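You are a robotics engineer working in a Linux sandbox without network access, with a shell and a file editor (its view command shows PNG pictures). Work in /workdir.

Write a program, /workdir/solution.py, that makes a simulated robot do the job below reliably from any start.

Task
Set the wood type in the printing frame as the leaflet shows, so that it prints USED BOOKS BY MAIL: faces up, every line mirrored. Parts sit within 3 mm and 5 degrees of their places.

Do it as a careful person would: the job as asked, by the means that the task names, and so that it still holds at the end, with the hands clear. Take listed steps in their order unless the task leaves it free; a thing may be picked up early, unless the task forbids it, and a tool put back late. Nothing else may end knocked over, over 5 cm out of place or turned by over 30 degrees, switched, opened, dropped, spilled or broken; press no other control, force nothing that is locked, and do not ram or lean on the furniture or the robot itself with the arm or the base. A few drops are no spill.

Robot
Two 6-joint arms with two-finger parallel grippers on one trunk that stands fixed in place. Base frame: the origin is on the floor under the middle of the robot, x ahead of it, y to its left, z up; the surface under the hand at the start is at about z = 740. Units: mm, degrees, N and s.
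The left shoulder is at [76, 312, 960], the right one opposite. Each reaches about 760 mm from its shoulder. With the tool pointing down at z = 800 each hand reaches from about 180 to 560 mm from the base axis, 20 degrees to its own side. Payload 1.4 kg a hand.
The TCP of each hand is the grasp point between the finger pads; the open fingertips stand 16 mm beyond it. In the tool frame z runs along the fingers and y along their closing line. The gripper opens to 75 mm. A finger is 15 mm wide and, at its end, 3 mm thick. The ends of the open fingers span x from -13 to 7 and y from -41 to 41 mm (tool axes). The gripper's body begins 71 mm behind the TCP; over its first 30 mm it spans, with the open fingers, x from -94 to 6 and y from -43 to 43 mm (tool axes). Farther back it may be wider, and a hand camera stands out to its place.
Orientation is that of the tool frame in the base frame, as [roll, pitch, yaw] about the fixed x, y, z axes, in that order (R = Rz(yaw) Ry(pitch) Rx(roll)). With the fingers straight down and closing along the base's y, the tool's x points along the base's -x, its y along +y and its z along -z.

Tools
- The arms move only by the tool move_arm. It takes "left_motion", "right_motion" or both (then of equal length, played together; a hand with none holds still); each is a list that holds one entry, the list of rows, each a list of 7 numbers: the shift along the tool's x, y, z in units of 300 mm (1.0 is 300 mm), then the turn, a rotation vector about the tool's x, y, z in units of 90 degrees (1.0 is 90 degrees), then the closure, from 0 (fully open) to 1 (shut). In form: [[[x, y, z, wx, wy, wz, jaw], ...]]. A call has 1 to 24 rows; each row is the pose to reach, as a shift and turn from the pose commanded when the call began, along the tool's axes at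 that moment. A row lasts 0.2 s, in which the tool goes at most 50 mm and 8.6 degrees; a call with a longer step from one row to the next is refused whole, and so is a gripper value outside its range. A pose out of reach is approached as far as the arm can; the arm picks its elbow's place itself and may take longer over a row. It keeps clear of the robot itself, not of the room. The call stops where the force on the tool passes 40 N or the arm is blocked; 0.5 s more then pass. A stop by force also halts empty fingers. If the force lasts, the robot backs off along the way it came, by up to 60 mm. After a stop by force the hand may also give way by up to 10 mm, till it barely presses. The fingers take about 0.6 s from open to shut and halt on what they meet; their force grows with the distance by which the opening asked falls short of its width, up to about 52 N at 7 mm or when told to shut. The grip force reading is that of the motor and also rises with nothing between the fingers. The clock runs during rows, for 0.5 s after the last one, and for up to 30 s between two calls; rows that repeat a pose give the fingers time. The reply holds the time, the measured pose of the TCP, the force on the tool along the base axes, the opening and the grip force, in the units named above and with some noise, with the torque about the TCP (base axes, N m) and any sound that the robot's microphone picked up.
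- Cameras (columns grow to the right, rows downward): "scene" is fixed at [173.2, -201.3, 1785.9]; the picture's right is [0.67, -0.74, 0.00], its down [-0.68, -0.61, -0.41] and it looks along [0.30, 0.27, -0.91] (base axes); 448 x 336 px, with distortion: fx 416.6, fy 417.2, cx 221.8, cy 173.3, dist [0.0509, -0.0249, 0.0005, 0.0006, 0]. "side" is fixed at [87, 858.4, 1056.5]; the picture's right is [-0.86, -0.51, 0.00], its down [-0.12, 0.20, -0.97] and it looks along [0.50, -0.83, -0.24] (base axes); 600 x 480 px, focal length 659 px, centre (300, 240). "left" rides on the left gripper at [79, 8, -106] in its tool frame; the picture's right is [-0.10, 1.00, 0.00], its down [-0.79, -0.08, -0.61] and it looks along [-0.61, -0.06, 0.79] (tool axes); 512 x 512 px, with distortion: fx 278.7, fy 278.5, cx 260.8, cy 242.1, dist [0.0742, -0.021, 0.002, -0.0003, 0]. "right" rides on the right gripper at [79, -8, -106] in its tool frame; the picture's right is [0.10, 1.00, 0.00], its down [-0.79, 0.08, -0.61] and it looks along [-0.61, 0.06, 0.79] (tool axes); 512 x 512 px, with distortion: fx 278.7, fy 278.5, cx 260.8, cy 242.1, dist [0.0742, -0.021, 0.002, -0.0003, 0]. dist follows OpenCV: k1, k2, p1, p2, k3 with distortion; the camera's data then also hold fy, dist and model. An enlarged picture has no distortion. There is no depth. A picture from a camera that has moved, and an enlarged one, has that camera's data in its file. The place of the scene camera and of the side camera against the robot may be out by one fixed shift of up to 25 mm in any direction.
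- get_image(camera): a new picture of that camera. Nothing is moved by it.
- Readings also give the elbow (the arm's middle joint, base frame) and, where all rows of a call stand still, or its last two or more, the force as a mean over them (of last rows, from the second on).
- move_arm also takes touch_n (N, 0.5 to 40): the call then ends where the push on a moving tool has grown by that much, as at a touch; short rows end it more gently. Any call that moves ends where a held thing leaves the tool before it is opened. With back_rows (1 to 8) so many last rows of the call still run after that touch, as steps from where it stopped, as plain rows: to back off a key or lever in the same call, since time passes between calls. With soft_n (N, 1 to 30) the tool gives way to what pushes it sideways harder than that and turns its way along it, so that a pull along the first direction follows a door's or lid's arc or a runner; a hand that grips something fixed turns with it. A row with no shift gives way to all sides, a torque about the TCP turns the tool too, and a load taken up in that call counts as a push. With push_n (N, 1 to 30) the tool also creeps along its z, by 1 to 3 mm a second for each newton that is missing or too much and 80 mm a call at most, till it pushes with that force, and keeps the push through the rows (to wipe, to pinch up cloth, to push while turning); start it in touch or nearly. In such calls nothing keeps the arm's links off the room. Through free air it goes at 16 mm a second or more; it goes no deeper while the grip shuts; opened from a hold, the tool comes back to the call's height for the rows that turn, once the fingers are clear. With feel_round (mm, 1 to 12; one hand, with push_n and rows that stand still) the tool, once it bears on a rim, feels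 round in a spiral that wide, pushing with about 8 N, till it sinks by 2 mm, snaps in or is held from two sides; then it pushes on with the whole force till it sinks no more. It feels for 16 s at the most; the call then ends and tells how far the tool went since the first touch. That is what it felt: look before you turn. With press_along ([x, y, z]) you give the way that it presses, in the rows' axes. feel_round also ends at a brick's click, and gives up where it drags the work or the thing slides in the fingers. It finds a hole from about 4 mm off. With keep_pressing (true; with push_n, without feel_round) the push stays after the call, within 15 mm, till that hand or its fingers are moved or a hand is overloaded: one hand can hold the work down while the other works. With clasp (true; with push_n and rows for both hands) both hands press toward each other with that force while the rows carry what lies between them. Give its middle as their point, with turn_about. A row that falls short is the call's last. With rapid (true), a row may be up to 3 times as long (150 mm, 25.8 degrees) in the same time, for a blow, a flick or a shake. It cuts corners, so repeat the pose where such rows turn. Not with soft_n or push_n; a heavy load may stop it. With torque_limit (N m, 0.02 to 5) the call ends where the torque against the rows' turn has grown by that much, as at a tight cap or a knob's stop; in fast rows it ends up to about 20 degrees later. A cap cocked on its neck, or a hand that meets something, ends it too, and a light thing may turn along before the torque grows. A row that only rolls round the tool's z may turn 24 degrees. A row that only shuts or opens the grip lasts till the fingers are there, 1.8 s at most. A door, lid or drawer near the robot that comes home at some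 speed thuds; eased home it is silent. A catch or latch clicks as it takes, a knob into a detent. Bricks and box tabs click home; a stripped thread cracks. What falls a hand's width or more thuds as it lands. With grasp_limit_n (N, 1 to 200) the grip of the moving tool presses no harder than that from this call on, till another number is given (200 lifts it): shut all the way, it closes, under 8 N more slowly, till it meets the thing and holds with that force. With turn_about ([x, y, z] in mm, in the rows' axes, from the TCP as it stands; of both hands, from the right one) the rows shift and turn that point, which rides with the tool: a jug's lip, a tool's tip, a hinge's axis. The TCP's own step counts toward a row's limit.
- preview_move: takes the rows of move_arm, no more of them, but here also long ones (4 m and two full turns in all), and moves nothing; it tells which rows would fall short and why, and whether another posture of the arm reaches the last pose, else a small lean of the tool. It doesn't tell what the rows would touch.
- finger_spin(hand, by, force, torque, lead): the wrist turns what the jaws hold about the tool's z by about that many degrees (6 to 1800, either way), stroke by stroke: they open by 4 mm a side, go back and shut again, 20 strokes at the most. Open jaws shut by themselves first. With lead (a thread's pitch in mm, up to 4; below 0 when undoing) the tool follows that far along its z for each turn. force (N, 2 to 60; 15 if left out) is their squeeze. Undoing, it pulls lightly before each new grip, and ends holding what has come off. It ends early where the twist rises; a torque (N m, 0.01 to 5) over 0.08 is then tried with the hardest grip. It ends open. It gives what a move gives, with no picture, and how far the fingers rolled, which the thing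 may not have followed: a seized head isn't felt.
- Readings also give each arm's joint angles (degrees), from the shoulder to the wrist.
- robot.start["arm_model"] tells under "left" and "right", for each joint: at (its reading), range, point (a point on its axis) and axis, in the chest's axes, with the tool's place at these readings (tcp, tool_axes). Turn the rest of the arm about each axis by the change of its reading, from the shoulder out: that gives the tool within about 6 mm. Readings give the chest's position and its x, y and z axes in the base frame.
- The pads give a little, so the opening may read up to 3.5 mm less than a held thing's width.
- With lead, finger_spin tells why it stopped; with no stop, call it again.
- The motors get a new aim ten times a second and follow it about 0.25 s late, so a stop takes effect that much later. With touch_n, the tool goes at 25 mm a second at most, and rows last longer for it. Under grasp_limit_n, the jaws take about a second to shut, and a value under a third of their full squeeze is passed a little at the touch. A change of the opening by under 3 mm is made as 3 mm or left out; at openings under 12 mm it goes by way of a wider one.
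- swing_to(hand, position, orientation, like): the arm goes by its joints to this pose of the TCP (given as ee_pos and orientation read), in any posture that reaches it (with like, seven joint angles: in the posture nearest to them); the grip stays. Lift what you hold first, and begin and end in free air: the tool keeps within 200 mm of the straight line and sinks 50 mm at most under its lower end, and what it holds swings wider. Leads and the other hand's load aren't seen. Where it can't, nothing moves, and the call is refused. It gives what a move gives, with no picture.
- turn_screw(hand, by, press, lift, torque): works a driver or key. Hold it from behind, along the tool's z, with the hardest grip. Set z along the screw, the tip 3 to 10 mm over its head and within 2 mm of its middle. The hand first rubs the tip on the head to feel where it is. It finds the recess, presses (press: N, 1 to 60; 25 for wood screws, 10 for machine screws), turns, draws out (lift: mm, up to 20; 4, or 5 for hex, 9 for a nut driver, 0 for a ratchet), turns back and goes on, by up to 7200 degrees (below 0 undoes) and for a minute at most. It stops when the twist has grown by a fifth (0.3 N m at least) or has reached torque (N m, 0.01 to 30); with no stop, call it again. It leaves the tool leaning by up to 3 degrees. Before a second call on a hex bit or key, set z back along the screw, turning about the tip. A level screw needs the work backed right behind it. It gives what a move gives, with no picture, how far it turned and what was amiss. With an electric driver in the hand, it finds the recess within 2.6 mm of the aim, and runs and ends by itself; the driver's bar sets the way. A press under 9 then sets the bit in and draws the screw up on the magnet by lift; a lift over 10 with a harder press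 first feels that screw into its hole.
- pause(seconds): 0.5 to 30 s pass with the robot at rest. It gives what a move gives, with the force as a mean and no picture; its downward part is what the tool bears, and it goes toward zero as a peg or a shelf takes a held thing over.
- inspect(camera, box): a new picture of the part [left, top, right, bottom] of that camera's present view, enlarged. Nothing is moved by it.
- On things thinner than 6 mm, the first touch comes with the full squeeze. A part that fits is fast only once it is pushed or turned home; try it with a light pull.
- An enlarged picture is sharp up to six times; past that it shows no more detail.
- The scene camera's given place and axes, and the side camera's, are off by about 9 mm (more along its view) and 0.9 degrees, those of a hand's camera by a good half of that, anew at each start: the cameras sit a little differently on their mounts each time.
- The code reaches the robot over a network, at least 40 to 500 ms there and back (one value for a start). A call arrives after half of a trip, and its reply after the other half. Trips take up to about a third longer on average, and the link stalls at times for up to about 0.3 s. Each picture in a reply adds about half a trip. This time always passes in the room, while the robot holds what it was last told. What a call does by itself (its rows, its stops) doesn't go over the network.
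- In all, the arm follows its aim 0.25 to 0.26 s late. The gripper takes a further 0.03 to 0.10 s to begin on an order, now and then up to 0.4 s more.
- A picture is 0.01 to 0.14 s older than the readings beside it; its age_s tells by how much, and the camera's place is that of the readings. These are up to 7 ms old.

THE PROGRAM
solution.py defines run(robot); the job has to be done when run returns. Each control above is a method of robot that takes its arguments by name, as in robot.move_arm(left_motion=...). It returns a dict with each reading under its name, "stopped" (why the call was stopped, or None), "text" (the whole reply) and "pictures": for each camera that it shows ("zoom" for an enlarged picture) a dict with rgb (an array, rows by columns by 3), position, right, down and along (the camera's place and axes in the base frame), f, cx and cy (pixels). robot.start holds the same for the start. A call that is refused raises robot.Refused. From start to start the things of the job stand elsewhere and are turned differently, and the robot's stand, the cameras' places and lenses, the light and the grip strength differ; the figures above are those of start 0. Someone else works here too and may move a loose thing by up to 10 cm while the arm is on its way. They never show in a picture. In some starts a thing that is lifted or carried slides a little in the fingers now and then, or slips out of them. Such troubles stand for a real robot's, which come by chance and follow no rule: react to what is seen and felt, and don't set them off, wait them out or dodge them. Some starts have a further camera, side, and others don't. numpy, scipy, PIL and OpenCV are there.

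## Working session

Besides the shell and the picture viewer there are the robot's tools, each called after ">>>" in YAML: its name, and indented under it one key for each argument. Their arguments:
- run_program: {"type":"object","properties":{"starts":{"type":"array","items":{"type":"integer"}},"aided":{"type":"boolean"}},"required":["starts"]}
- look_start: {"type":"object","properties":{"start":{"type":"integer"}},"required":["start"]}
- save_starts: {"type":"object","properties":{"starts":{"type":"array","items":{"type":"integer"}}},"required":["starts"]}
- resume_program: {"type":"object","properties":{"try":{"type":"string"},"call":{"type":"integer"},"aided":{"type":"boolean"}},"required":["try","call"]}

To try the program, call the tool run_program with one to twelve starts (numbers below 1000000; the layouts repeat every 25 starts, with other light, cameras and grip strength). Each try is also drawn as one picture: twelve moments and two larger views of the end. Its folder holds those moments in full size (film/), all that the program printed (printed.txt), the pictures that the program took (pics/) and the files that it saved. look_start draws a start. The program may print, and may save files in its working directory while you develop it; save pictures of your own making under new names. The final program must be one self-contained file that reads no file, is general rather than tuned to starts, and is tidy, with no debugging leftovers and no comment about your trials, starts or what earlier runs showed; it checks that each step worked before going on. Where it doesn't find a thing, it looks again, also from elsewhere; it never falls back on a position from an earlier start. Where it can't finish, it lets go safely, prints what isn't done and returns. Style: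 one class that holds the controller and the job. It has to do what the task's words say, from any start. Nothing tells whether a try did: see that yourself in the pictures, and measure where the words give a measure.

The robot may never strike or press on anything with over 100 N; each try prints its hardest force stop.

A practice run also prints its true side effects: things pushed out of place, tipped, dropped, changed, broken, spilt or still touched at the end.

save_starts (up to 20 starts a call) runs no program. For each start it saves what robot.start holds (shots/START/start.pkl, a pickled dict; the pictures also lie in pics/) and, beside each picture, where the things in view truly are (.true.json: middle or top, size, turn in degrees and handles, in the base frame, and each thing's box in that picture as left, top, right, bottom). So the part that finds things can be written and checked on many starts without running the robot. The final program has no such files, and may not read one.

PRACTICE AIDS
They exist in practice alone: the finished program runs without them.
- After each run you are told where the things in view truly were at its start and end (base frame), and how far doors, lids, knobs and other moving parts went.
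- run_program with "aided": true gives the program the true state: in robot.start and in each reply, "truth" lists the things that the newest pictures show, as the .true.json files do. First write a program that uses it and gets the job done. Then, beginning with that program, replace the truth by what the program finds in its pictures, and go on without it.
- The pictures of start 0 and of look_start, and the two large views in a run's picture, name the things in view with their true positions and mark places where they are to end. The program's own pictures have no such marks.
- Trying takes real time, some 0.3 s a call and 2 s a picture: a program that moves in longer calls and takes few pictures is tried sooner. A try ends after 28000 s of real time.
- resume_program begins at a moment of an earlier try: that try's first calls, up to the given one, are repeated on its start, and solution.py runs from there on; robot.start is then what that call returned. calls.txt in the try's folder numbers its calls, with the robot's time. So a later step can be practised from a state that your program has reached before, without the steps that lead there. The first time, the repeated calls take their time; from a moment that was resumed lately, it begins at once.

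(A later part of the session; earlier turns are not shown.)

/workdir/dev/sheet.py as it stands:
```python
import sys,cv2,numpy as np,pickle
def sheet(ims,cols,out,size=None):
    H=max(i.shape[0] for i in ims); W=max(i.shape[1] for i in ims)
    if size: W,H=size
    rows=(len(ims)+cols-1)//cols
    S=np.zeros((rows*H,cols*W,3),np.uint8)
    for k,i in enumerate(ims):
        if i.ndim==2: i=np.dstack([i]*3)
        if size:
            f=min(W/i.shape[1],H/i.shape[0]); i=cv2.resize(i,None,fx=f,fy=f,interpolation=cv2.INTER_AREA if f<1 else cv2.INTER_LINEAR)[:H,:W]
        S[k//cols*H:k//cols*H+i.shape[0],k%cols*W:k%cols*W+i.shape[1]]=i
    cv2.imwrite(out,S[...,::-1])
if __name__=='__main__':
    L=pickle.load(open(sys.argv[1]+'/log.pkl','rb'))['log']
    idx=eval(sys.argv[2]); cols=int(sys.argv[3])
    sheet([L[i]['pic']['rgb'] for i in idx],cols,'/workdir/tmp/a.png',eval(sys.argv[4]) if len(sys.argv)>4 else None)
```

```bash
cd /workdir && sed -n 330,650p src/d_blocks.py; cat dev/job.py; cat dev/build.sh
```

```text
        self.rise(arm)
        return True

    def put_down(self, arm, target):
        """Put the held block on the table at target."""
        block, planned = arm.block, arm.hold
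        self.travel(arm, shift(0, 0, HOVER) @ target @ inv(planned), 3)
        self.measure_hold(arm, self.look(arm.name, apply(self.hand(arm), [0, 0, 15]), 50), [])
        goal = target @ inv(arm.hold)
        if tilt_of(target) > 4 or not self.reaches(arm, goal):
            goal = target @ inv(planned)
        lowest = apply(goal, np.vstack([apply(arm.hold, block.shape.corners), finger_points(arm.width, 1)]))[:, 2].min()
        goal = shift(0, 0, self.table - lowest) @ goal
        for height in (5, 1.5, -1.5):
            self.drive(arm, [shift(0, 0, height) @ goal], 12, free=False)
            if arm.force[2] > 3.5:
                break
        if self.hand(arm)[2, 3] - goal[2, 3] > 11:
            self.bad_spots.append(target[:3, 3])
            raise RuntimeError(f"something is under the {block.shape.name} block")
        block.T = self.hand(arm) @ arm.hold
        self.release(arm, 8)
        if tilt_of(block.T) < 15:
            block.T = self.on_table(block.T)
            self.loose.append(block)
        else:
            self.examine(middle(block))

    # ------------------------------------------------------------ setting the type

    def see_row(self, arm, spot, radius=90):
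        """A close picture of a slot or another spot on the frame, and the frame as it shows there."""
        view = self.look(arm.name, apply(self.frame.T, [spot.x, spot.y, RIM]), radius)
        held = [NS(shape=arm.block.shape, T=self.hand(arm) @ arm.hold)] if arm.block else []
        starts = [(0, 0, 5), (0, 0, 2), (4, 0, 4), (-4, 0, 4), (0, 4, 4), (0, -4, 4)]
        guesses = [(self.frame.T @ self.frame.drift, 1.5)]
        guesses += [(self.frame.T @ shift(x, y, 0), reach) for x, y, reach in starts]
        found = best_fit(view, self.frame.shape, guesses, [4, 4, 3, .5, .5, 1], held)
        if found.score < .42 or norm(found.T[:3, 3] - self.frame.T[:3, 3]) > 13:
            raise RuntimeError("the frame is no longer where it stood")
        self.frame.drift = shift(*offset(self.frame.T, found.T)[:3])
        return view, found.T

    def see_held(self, arm, slot):
        """The frame's pose, the held block's pose in it, and whether the block shows there."""
        view, frame = self.see_row(arm, slot)
        shown = self.measure_hold(arm, view, [NS(shape=self.frame.shape, T=frame)])
        return frame, inv(frame) @ self.hand(arm) @ arm.hold, shown

    def align(self, arm, slot, seat, tolerance):
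        """Look and correct till the held block is at seat in the frame. Gives the frame's pose."""
        for _ in range(6):
            frame, block, shown = self.see_held(arm, slot)
            if not shown:
                raise RuntimeError(f"the {slot.shape.name} block is not seen between the fingers")
            if (np.abs(offset(seat, block)) < tolerance).all():
                return frame
            goal = frame @ seat @ inv(arm.hold)
            if not self.reaches(arm, goal):
                break
            self.move(arm, [goal], .9, 10)
        raise RuntimeError(f"the {slot.shape.name} block cannot be brought over its slot")

    def room(self, slot):
        """From where to where along the row there is room for a slot's block."""
        before = [s.seat[0, 3] + s.shape.width / 2 for s in slot.row[:slot.index] if s.seat is not None]
        after = [s.seat[0, 3] - s.shape.width / 2 for s in slot.row[slot.index + 1:] if s.seat is not None]
        return max([-HALF_ROW, *before]), min([HALF_ROW, *after])

    def insert(self, arm, slot):
        """Hook the block's low edge behind a long wall, swing it level, sink it and slide it up to its neighbour."""
        start, end = self.room(slot)
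        clear, pushed = start + 3.5 + slot.shape.width / 2, slot.x - 4.5
        x = pushed if end - clear - slot.shape.width / 2 < 3 else clear
        if x == pushed and slot.index == 0:
            x = clear = (start + end) / 2
        sides = sorted((-1, 1), key=lambda side: self.slot_strain(arm, arm.hold, slot, side))
        sides = [side for side in sides if self.slot_strain(arm, arm.hold, slot, side) < np.inf]
        for side in (sides * 4)[:4]:
            high, low = (self.hooked(slot, side, clear, 3, z, HOOK_TILT) for z in (TRANSIT - 2, RIM + 3))
            self.travel(arm, self.frame.T @ high @ inv(arm.hold), 2)
            frame = self.align(arm, slot, high, [2.5, 4, 4, 3, 3, 3])
            self.move(arm, [frame @ low @ inv(arm.hold)], .9, 10)
            frame = self.align(arm, slot, low, [1.5, 1.2, 1.2, 1.5, 1.2, .7])
            bite = apply(inv(arm.hold), finger_points(arm.width, 1))[:, 2].min()
            depth = max(FLOOR + .5, RIM - bite)
            if depth > RIM - 6:
                raise RuntimeError(f"the {slot.shape.name} block sits too deep between the fingers")
            steps = [(3, RIM + 3, HOOK_TILT), (3, RIM - 2.5, HOOK_TILT), (-4, RIM - 2.5, HOOK_TILT),
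                     (-4, RIM - 4, 0), (-3, depth, 0)]
            path = [frame @ self.hooked(slot, side, x, *step) @ inv(arm.hold) for step in steps for _ in range(2)]
            slot.tried, slot.presses = True, 0
            self.drive(arm, path, 5, free=False)
            frame, block, _ = self.see_held(arm, slot)
            if apply(block, slot.shape.corners[::2])[:, 2].max() < RIM - 3:
                snug = pushed if slot.shape.width > 20 else max(pushed, clear - 4.5)     # a narrow block tips easily
                heights = [max(depth, block[2, 3]) + .7] * 2 + [depth]
                self.drive(arm, [frame @ shift(snug, slot.y, z) @ inv(arm.hold) for z in heights], 4, free=False)
                self.release(arm, 4.5)
                return self.confirm_seat(arm, slot)
            self.rise(arm)
        raise RuntimeError(f"the {slot.shape.name} block does not go into its slot")

    def press(self, slot):
        """Press a block that stands proud home with the fingertips."""
        ways = self.slot_grips(slot)
        if not ways:
            raise RuntimeError(f"the {slot.shape.name} block is out of reach")
        arm, touch = ways[0].arm, slot.seat @ shift(0, 0, BITE + TYPE_H - BODY_H) @ inv(ways[0].hold)
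        slot.presses += 1
        self.grip(arm, slot.shape.depth - 14)
        self.travel(arm, shift(0, 0, 24) @ self.frame.T @ touch, 3)
        touch = self.see_row(arm, slot)[1] @ touch
        self.move(arm, [shift(0, 0, 12) @ touch], 1.5, 12)
        for depth in range(4, 29, 6):
            self.drive(arm, [shift(0, 0, -depth) @ touch], 8, free=False)
            if arm.force[2] > PRESS_N:
                break
        self.drive(arm, [shift(0, 0, 3) @ touch], 10, free=False)
        self.grip(arm, slot.shape.depth + 9)
        self.rise(arm)
        self.confirm_seat(arm, slot)

    def seat_miss(self, view, frame, slot, least=.6):
        """How far (mm, degrees) a slot's block is off its place, or None if it is not seen in its slot.

        From one side a raised block looks much like a shifted one, so a raised one has to fit clearly better.
        """
        others = [NS(shape=forme_shape(self.bare_frame, without(self.slots, slot)), T=frame)]
        place = frame @ shift(slot.x, slot.y, FLOOR)
        spare = self.room(slot)[1] - slot.x - slot.shape.width / 2
        starts = [place @ shift(gap, 0, 0) for gap in (1, 3.5, -1.5, 6, 8.5, 11, 13.5) if gap < spare + 3]
        found = best_fit(view, slot.shape, [(T, 2.5) for T in starts], [3, .6, .4, .7, .7, 2], others)
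        if found.score < .9:
            starts = [nudge(T, [0, 0, rise, tilt, 0, 0])
                      for T in starts[:2] for rise, tilt in ((3, 0), (6, 0), (4, 4), (4, -4))]
            raised = best_fit(view, slot.shape, [(T, 2.5) for T in starts], [3, .6, 2, 2, 2, 2], others)
            found = raised if raised.score > found.score + .1 else found
        miss = offset(place, found.T)
        inside = (np.abs(miss - [5.5, 0, 3, 0, 0, 0]) < [9, 2, 5.2, 10, 10, 3]).all()
        return miss if inside and found.score > least and found.score + face_match(view, found, others) > 1.28 else None

    def note_seat(self, slot, miss):
        """Note that a slot is empty (None), or by how much its block is off its place."""
        slot.seat, slot.proud = None, False
        if miss is not None:
            gap = max(0, miss[0])
            slot.seat = shift(slot.x + gap, slot.y, FLOOR)
            slot.proud = rise_of(slot.shape, miss) > PROUD[min(slot.presses, 2)]
            for other in slot.row:
                if all(each.seat is not None for each in slot.row):
                    other.seat[0, 3] = other.x + ROW_PLAY / 2
                elif other.seat is not None and other.index < slot.index:
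                    other.seat[0, 3] = min(other.seat[0, 3], other.x + gap)
        self.frame.shape = forme_shape(self.bare_frame, self.slots)

    def confirm_seat(self, arm, slot):
        self.note_seat(slot, self.seat_miss(*self.see_row(arm, slot), slot))
        if slot.seat is None:
            self.look_into(slot)
        if slot.seat is None:
            raise RuntimeError(f"the {slot.shape.name} block is not seen to sit in its slot")

    def look_into(self, slot):
        """Check a slot with the hands' cameras, from a second side if its block does not show flat on the floor."""
        place, miss = apply(self.frame.T, [slot.x, slot.y, RIM]), None
        for arm in self.nearest_arms(place):
            if rise_of(slot.shape, miss) > PROUD[0] and self.face(arm, place, (220, 260)):
                seen = self.seat_miss(*self.see_row(arm, slot), slot)
                miss = min(miss, seen, key=lambda each: rise_of(slot.shape, each))
        self.note_seat(slot, miss)

    def proofread(self):
        """Check all slots from above, and from close by those that do not look as expected."""
        self.park()
        view = self.look("scene", self.frame.T[:3, 3], 145)
        found = self.spot_frame(view, self.frame.T[:3, 3], 15, [yaw_of(self.frame.T)])
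        for slot in self.slots:
            miss = self.seat_miss(view, found.T, slot, .8) if found else None
            if slot.seat is None:
                expected = miss is None and not slot.tried
            else:
                expected = miss is not None and abs(slot.x + miss[0] - slot.seat[0, 3]) < 2
            if not expected:
                self.look_into(slot)
        self.shaken = False

    def unseat(self, slot):
        """Count a slot's block among the loose ones again, so that it is taken out."""
        self.loose.append(NS(shape=slot.shape, T=self.frame.T @ slot.seat))
        self.note_seat(slot, None)

    # ------------------------------------------------------------ the job

    def due(self):
        return [slot for slot in self.slots if slot.seat is None or slot.proud]

    def strays(self):
        """The loose blocks that lie on the frame or right beside it, the highest first."""
        blocks = [block for block in self.loose if self.on_frame(middle(block), 25)]
        return sorted(blocks, key=lambda block: -middle(block)[2])

    def advance(self, slot):
        """Make the next move toward filling slot: clear the way, regrip its block, set it or press it home."""
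        if slot.proud and slot.presses < 2:
            return self.press(slot)
        if self.room(slot)[1] - slot.x < slot.shape.width / 2 + 1 or slot.proud:
            self.unseat(next(s for s in slot.row[slot.index:] if s.seat is not None))
        strays = self.strays()
        blocks = strays[:1] or [block for block in self.loose if block.shape is slot.shape]
        if not blocks:
            raise RuntimeError(f"the {slot.shape.name} block is not to be seen")
        moves = [(block, self.plan(block, slot if block.shape is slot.shape and len(strays) < 2 else None))
                 for block in blocks]
        block, move = min(moves, key=lambda option: option[1].cost)
        for neighbour in without(self.loose, block):
            if move.way is None and norm(middle(neighbour) - middle(block)) < 70:
                move = self.plan(neighbour, None)
                block = neighbour if move.way else block
        if move.way is None:
            self.loose = without(self.loose, block)
            raise RuntimeError(f"the {block.shape.name} block cannot be gripped")
        key = self.grip_key(block.shape, move.way.arm, move.way.hold)
        self.bad_grips[key] += 1
        if self.pick(block, move.way):
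            if move.rest is None:
                self.insert(move.way.arm, slot)
            else:
                self.put_down(move.way.arm, move.rest)
            self.bad_grips[key] -= 1

    def free_hands(self):
        """Lift the hands off the work and put down what they hold."""
        for arm in self.arms.values():
            if self.holding(arm):
                self.rise(arm)
                arm.block.T = self.hand(arm) @ arm.hold
                rest = self.best_rest(arm.block, NS(arm=arm, hold=arm.hold), None)
                if rest.T is None:
                    raise RuntimeError(f"there is no place to put the {arm.block.shape.name} block down")
                self.put_down(arm, rest.T)
            elif not arm.parked:
                arm.block = None
                self.grip(arm, max(arm.opening + 6, 24))
                self.rise(arm)

    def take_stock(self):
        """Get ready, at the start or after a mishap: free the hands, then see how everything stands."""
        self.free_hands()
        for arm in self.arms.values():
            if len(arm.tips) < 2:
                self.see_fingertips(arm)
        self.find_frame()
        if not self.frame_places:
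            self.study_frame(6)
        if len(self.frame_places) < 2:
            self.fetch_frame()
            self.study_frame(4)
        elif not all(self.slot_grips(slot) for slot in self.due()):
            self.fetch_frame()
        for slot in self.due()[:1]:
            if slot.tried:
                self.look_into(slot)
        self.survey()
        if self.missing():
            self.loose = []
            self.proofread()
            self.survey()

    def set_type(self):
        """Fill the slots in their order, put the frame back and check every block from close by."""
        for _ in range(120):
            if self.shaken and not self.strays():
                self.proofread()
            elif self.due():
                self.advance(self.due()[0])
                self.shaken |= not self.due()
            elif self.returns and norm(self.way_home()) > 20:
                self.unchecked = list(self.slots)
                self.draw_frame(self.way_home())
                self.returns -= 1
            elif self.unchecked:
                self.look_into(self.unchecked[0])
                del self.unchecked[0]
            else:
                return self.park()
        raise RuntimeError("the work is not getting on")

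    def work(self):
        """Do the job. After a mishap, take stock and go on, unless there are too many without a block being set."""
        mishaps = Counter()
        while mishaps[len(self.due())] < PATIENCE and sum(mishaps.values()) < MISHAPS:
            try:
                self.take_stock()
                self.set_type()
                print(f"The type is set, and the frame stands {norm(self.way_home()):.0f} mm from where it stood.")
                return
            except Exception as mishap:
                print(f"Taking stock again: {mishap}.")
                mishaps[len(self.due())] += 1
                self.shaken = True
        self.give_up()

    def give_up(self):
        """Let go, clear the hands and tell what is left undone."""
        try:
            self.free_hands()
            self.park()
        except Exception as mishap:
            print(f"The hands are not clear: {mishap}.")
        if self.due():
            print("Not set:", ", ".join(slot.shape.name for slot in self.due()))
        else:
            print("The type is set, but has not all been checked.")
        if norm(self.way_home()) > 20:
            print("The frame is not back in its place.")


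def run(robot):
    Typesetter(robot).work()
exec(open('/workdir/dev/lib.py').read())
exec(open('/workdir/src/c_job.py').read()+open('/workdir/src/d_blocks.py').read())
def mkjob(s=0):
    return Typesetter(NS(start=pickle.load(open(f'/workdir/shots/{s}/start.pkl','rb'))))
def ckjob(run,n=None):
    j=mkjob(); vars(j).update(vars(loadck(run,n))); return j
#!/bin/bash
# build.sh [final | dev "python body" [run call]]
cd /workdir
cat src/a_geom.py src/b_vision.py src/c_job.py src/d_blocks.py > solution.py
if [ "$1" = dev ]; then
  cat dev/harness.py >> solution.py
  if [ -n "$3" ]; then echo "RESUME=('/workdir/runs/$3',$4)" >> solution.py; else echo "RESUME=None" >> solution.py; fi
  echo "def dev_main(job):" >> solution.py
  echo "${2:-job.work()}" | sed 's/^/    /' >> solution.py
fi
python3 -c "import ast;ast.parse(open('solution.py').read())"
```

```bash
cd /workdir && cat dev/harness.py && cat dev/lib.py && ls runs | tail -50 | tr '\n' ' '
```

```text
# ======================= development harness =======================
import gzip, pickle, time, os, traceback, functools
np.set_printoptions(precision=1, suppress=True, linewidth=220)
class Proxy:
    def __init__(s, r, n=0):
        s.r = r; s.n = n; s.start = r.start; s.Refused = r.Refused; s.last = r.start; s.clock = 0; s.truth = None
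    def __getattr__(s, k):
        f = getattr(s.r, k)
        def call(**a):
            out = f(**a); s.n += 1
            if out.get('truth'): s.truth = out['truth']
            if 'left_ee_pos' in out: s.last = out; s.clock = out.get('clock', 0)
            if out.get('stopped'): log('   STOP', out['stopped'])
            if 'short by' in out.get('text','') and k=='move_arm': log('   SHORT', [l for l in out['text'].split('\n') if 'short by' in l])
            return out
        return call
P = None; DEPTH = [0]; VIEWS = []; T0 = time.time(); LOG = []
def log(*a):
    LOG.append(f'[{P.n} {P.clock:.0f}s] ' + ' ' * DEPTH[0] + ' '.join(str(x) for x in a))
    with open('log.txt', 'a') as f: f.write(LOG[-1] + '\n')
def short(x):
    if isinstance(x, np.ndarray) and x.shape == (4, 4): return f'<{x[:3,3]} y{yaw_of(x):.1f} t{tilt_of(x):.1f}>' if x[2,2] > -.5 else f'<{x[:3,3]} ty{yaw_of(x@pose(downward(0))):.1f} t{180-tilt_of(x):.1f}>'
    if isinstance(x, NS):
        if hasattr(x, 'chain'): return x.name
        if hasattr(x, 'rgb'): return 'view'
        if hasattr(x, 'letter'): return x.name
        if hasattr(x, 'row'): return f'slot({x.shape.name},{x.x:.0f},{x.y:.0f})'
        return '{' + ' '.join(f'{k}={short(v)}' for k, v in vars(x).items() if k not in ('info', 'rank') and not (k == 'shape' and not hasattr(v, 'letter'))) + '}'
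    if isinstance(x, (list, tuple)): return '[' + ','.join(short(y) for y in x[:4]) + (',..]' if len(x) > 4 else ']')
    if isinstance(x, (float, np.floating)): return f'{x:.2f}'
    return str(x)
def checkpoint(self, name):
    pickle.dump({k: v for k, v in vars(self).items() if k != 'robot'}, f := gzip.open(f'ck_{P.n}.pkl', 'wb', 1)); f.close(); log('CK', name)
def wrap(name, ck=False, after=None):
    if not hasattr(Typesetter, name): return
    f = getattr(Typesetter, name)
    @functools.wraps(f)
    def g(self, *a, **k):
        if ck: checkpoint(self, name)
        at = len(LOG); log(name, *map(short, a)) if not after else None; DEPTH[0] += 1
        try:
            out = f(self, *a, **k)
        except Exception as e:
            log('!!', name, repr(e)); raise
        finally:
            DEPTH[0] -= 1
        if after: after(self, out, *a, **k)
        elif out is not None: log(' ->', short(out))
        return out
    setattr(Typesetter, name, g)
def after_drive(self, out, arm, poses, *a, **k):
    H = self.hand(arm)
    log('drive', arm.name, len(poses), short(poses[-1]), 'miss', H[:3, 3] - poses[-1][:3, 3], turn_of(H @ inv(poses[-1])), 'lead', arm.lead, 'F', P.last[arm.name + '_wrist_force'], 'w', arm.opening)
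def after_look(self, view, name, *a):
    view.n = P.n; view.fits = []; view.gain = self.gains[name]; view.name = name; VIEWS.append(view); flush(); log('look', name, *map(short, a), 'f', round(view.f))
def flush(all=False):
    while len(VIEWS) > (0 if all else 5):
        v = VIEWS.pop(0)
        os.makedirs('v', exist_ok=True)
        d = dict(vars(v)); d['bodies'] = [b.T for b in d.get('bodies', ())]; d['rgb'] = cv2.imencode('.jpg', np.clip(v.rgb / v.gain + .5, 0, 255).astype(np.uint8), [1, 98, cv2.IMWRITE_JPEG_SAMPLING_FACTOR, cv2.IMWRITE_JPEG_SAMPLING_FACTOR_444])[1]; d['free'] = cv2.imencode('.png', v.free.astype(np.uint8))[1]
        pickle.dump(d, open(f'v/{v.n}.pkl', 'wb'))
_fit = fit
def fit(view, shape, T, *a, **k):
    out = _fit(view, shape, T, *a, **k)
    if hasattr(view, 'fits'): view.fits.append((getattr(shape, 'letter', None), getattr(shape, 'depth', None), T, out.T, out.score)); view.last = (a[:2], [(getattr(o.shape, 'letter', None), getattr(o.shape, 'depth', None), o.T) for o in (a[2] if len(a) > 2 else ())])
    return out
def after_cal(self, out):
    log('calibrate', 'table', round(self.table, 1), [short(T) for T in self.frame_places], len(self.sightings))
    for a in self.arms.values(): log('   ', a.name, a.flaws, a.mount)
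wrap('drive', after=after_drive); wrap('look', after=after_look); wrap('calibrate', after=after_cal)
wrap('grip', after=lambda self, out, arm, *a: log('grip', arm.name, a, arm.opening, P.last[arm.name + '_gripper_force']))
for n_ in ('fetch_frame', 'study_frame', 'advance', 'survey', 'proofread', 'insert', 'examine', 'take_stock'): wrap(n_, ck=True)
for n_ in 'see_fingertips find_frame spot_frame align_scene frame_grip draw_frame refind_frame plan pick put_down sight scan release free_hands align look_into press unseat'.split(): wrap(n_)
def after_hold(self, out, arm, view, others): log('hold', offset(pose(np.round(arm.hold[:3, :3])), arm.hold), 'score', round(max(f[4] for f in view.fits if f[0] is not None), 2), len(view.fits))
wrap('measure_hold', after=after_hold)
wrap('still_there', after=lambda self, out, b: log('still', b.shape.name, out, round(VIEWS[-1].fits[-1][4], 2), middle(NS(T=VIEWS[-1].fits[-1][3])) - middle(b)))
wrap('see_row', after=lambda self, out, *a: log('row', offset(self.frame.T, out[1]), round(max(f[4] for f in out[0].fits), 2), len(out[0].fits)))
wrap('see_held', after=lambda self, out, arm, slot: log('held', offset(shift(slot.x, slot.y, FLOOR), out[1])))
def after_seat(self, out, view, frame, slot, *a):
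    f = BEST[0]; log('seat', short(slot), 'None' if out is None else 'ok', offset(frame @ shift(slot.x, slot.y, FLOOR), f.T) if out is None else out, [round(float(b.score), 2) for b in BEST[:0:-1][:2]], 'face', round(FACE[0], 2)); del BEST[1:]
wrap('seat_miss', after=after_seat)
_lean = recognise_leaning
def recognise_leaning(views, *a):
    t = time.process_time(); out = _lean(views, *a); log('leaning', [v.n for v in views], short(a[0]), short(a[2]), '->', short(out), round(time.process_time() - t), 's')
    return out
_best = best_fit; BEST = [0]
def best_fit(*a, **k):
    BEST[0] = _best(*a, **k); BEST.insert(1, BEST[0]) if hasattr(a[1], 'letter') and not k and len(a) < 6 else None; return BEST[0]
_face = face_match; FACE = [0]
def face_match(*a):
    FACE[0] = _face(*a); return FACE[0]
_ident = Typesetter.identify
def identify(self, view, point, *a):
    n = len(self.loose); k = len(view.fits); _ident(self, view, point, *a)
    log('identify', point, short(self.loose[-1]) if len(self.loose) > n else None, [(f[0], f[1], round(yaw_of(f[3])), round(float(f[4]), 2)) for f in view.fits[k:]])
Typesetter.identify = identify
def run(robot):
    global P
    P = Proxy(robot, RESUME[1] if RESUME else 0)
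    if RESUME:
        job = Typesetter.__new__(Typesetter); vars(job).update(pickle.load((gzip.open if open(fn := f'{RESUME[0]}/ck_{RESUME[1]}.pkl', 'rb').read(1) == b'\x1f' else open)(fn, 'rb'))); job.robot = P; upgrade(job)
    else:
        job = Typesetter(P)
    try:
        dev_main(job)
    except Exception:
        print(traceback.format_exc()[-900:]); log(traceback.format_exc())
    checkpoint(job, 'end'); flush(True)
    print('set', sum(s.seat is not None for s in job.slots), 'real', round(time.time() - T0), 's; calls', P.n, '; mishaps', sum('!!' in l for l in LOG))

def upgrade(job):
    for a in job.arms.values(): vars(a).setdefault('adrift', False)
    for s in job.slots: vars(s).setdefault('proud', False); vars(s).setdefault('presses', 0); vars(s).setdefault('tried', s.seat is not None)
    vars(job).setdefault('unchecked', list(job.slots))
    for key, shape in job.shapes.items():
        vars(shape).update(vars(block_shape(shape.letter, shape.width, shape.depth)))
    job.bare_frame = frame_shape(); job.frame.shape = forme_shape(job.bare_frame, job.slots); vars(job.frame).setdefault('drift', np.eye(4)); vars(job.frame).setdefault('home', job.frame_places[0] if len(job.frame_places) > 1 else None)
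    for k, v in dict(returns=5, searched=[], shaken=False, homes=[], bad_spots=[], bad_grips=Counter()).items(): vars(job).setdefault(k, v)
    for k, v in vars(Typesetter(job.robot)).items() if 'pictures' in job.robot.start and len(job.robot.start['pictures']) > 2 else ():
        vars(job).setdefault(k, v)

class Enough(BaseException): pass
def stress(job, p=.3, minutes=70, frame_share=.7):
    global MISHAPS, PATIENCE
    MISHAPS, PATIENCE = 60, 12
    rng = np.random.default_rng(int(abs(job.arms['left'].read[0, 3]) * 1000) + int(time.time()) % 1000)
    plain = Typesetter.travel
    def travel(self, arm, goal, tolerance=4):
        if time.time() - T0 > minutes * 60: raise Enough()
        if arm.block and self.holding(arm) and rng.random() < p and P.n - LAST[0] > 5:
            for _ in range(40):
                if rng.random() < frame_share or not self.loose:
                    filled = [s for s in self.slots if s.seat is not None]
                    s = self.slots[rng.integers(min(18, len(filled) + 3))]
                    where = apply(self.frame.T, [s.x + rng.normal() * 18, s.y + rng.normal() * 18, 0])
                else:
                    where = middle(self.loose[rng.integers(len(self.loose))]) + rng.normal(size=3) * 20
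                R = about('z', rng.normal() * rng.choice([3, 35])) @ goal[:3, :3]
                T = self.lifted(arm, pose(R, np.r_[where[:2], self.table]))
                if self.reaches(arm, T):
                    plain(self, arm, T, 8)
                    log('DROP', short(arm.block.shape), short(self.hand(arm) @ arm.hold), 'in frame', apply(inv(self.frame.T), self.hand(arm)[:3, 3]))
                    self.grip(arm, arm.width + 8); self.grip(arm, 0); LAST[0] = P.n
                    raise RuntimeError('dropped ' + arm.block.shape.name)
        return plain(self, arm, goal, tolerance)
    Typesetter.travel = travel
    try: job.work()
    except Enough: print('time is up')
LAST = [0]
import sys,time,pickle,glob; sys.path.insert(0,'/workdir/dev')
for f in ('a_geom','b_vision'): exec(open(f'/workdir/src/{f}.py').read())
from sheet import sheet
np.set_printoptions(precision=2,suppress=True,linewidth=200)
def overlay(view, bodies, S=1.5, others=(), held=False):
    im=cv2.resize(np.clip(view.rgb*(.6+.4*view.free[...,None]),0,255).astype(np.uint8),None,fx=S,fy=S,interpolation=cv2.INTER_CUBIC)
    for b in bodies:
        if b is None: continue
        e=visible_edges(view,b,[o for o in [*others,*bodies] if o is not b and o is not None],True)
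        for u in project(view,apply(b.T,e.points)):
            cv2.circle(im,tuple(np.round(((u+.5)*S-.5)*16).astype(int).tolist()),14,(0,255,0),-1,shift=4)
    return im
def readT(r,h): return pose(Rotation.from_euler('xyz', r[h + '_orientation'], degrees=True).as_matrix(), r[h + '_ee_pos'])
SH={}
for y,d,ls,ws in LINES:
    for l,w in zip(ls,ws): SH[l,d]=block_shape(l,w,d)
def loadview(run,n):
    d=pickle.load(open(f'/workdir/runs/{run}/v/{n}.pkl','rb'))
    d['rgb']=(cv2.imdecode(d['rgb'],1)*d.get('gain',1)).astype(np.float32); d['free']=cv2.imdecode(d['free'],0).astype(np.float32)
    return NS(**d)
def loadck(run,n=None):
    if n is None: n=max(int(f.split('_')[-1][:-4]) for f in glob.glob(f'/workdir/runs/{run}/ck_*.pkl'))
    import gzip; fn=f'/workdir/runs/{run}/ck_{n}.pkl'
    return NS(**pickle.load((gzip.open if open(fn,'rb').read(1)==b'\x1f' else open)(fn,'rb')))
FR=frame_shape()
def shape_of(l,d): return FR if l is None else SH[l,d]

def found_overlay(view,b,others,S=2,held=True):
    im=cv2.resize(np.clip(view.rgb*1.3,0,255).astype(np.uint8),None,fx=S,fy=S,interpolation=cv2.INTER_CUBIC)
    e=visible_edges(view,b,others,held); uv=project(view,apply(b.T,e.points)); way,w,plain=find_edges(view,uv,e,2)
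    scale=view.f/norm(b.T[:3,3]-view.T[:3,3])
    for u,wa,ww,p in zip(uv,way,w,plain):
        col=(0,0,255) if p else (0,255,0) if abs(wa)<max(1,.35*scale) and ww>.25 else (255,255,0) if ww>.25 else (255,0,0)
        cv2.circle(im,tuple(np.round(((u+.5)*S-.5)*16).astype(int).tolist()),24,col,-1,shift=4)
    return im
027_start8 027_start9 028_start10 028_start11 028_start3 028_start9 029_start29 029_start30 029_start31 029_start32 029_start33 029_start34 029_start35 029_start36 030_start50 030_start51 030_start52 030_start53 030_start54 030_start55 030_start56 030_start57 030_start58 030_start59 030_start60 030_start61 031_start75 031_start76 031_start77 031_start78 031_start79 031_start80 031_start81 031_start82 031_start83 031_start84 031_start85 031_start86 032_start100 032_start101 032_start102 032_start103 032_start104 032_start105 032_start106 032_start107 032_start108 032_start109 033_start108 034_start109 
```

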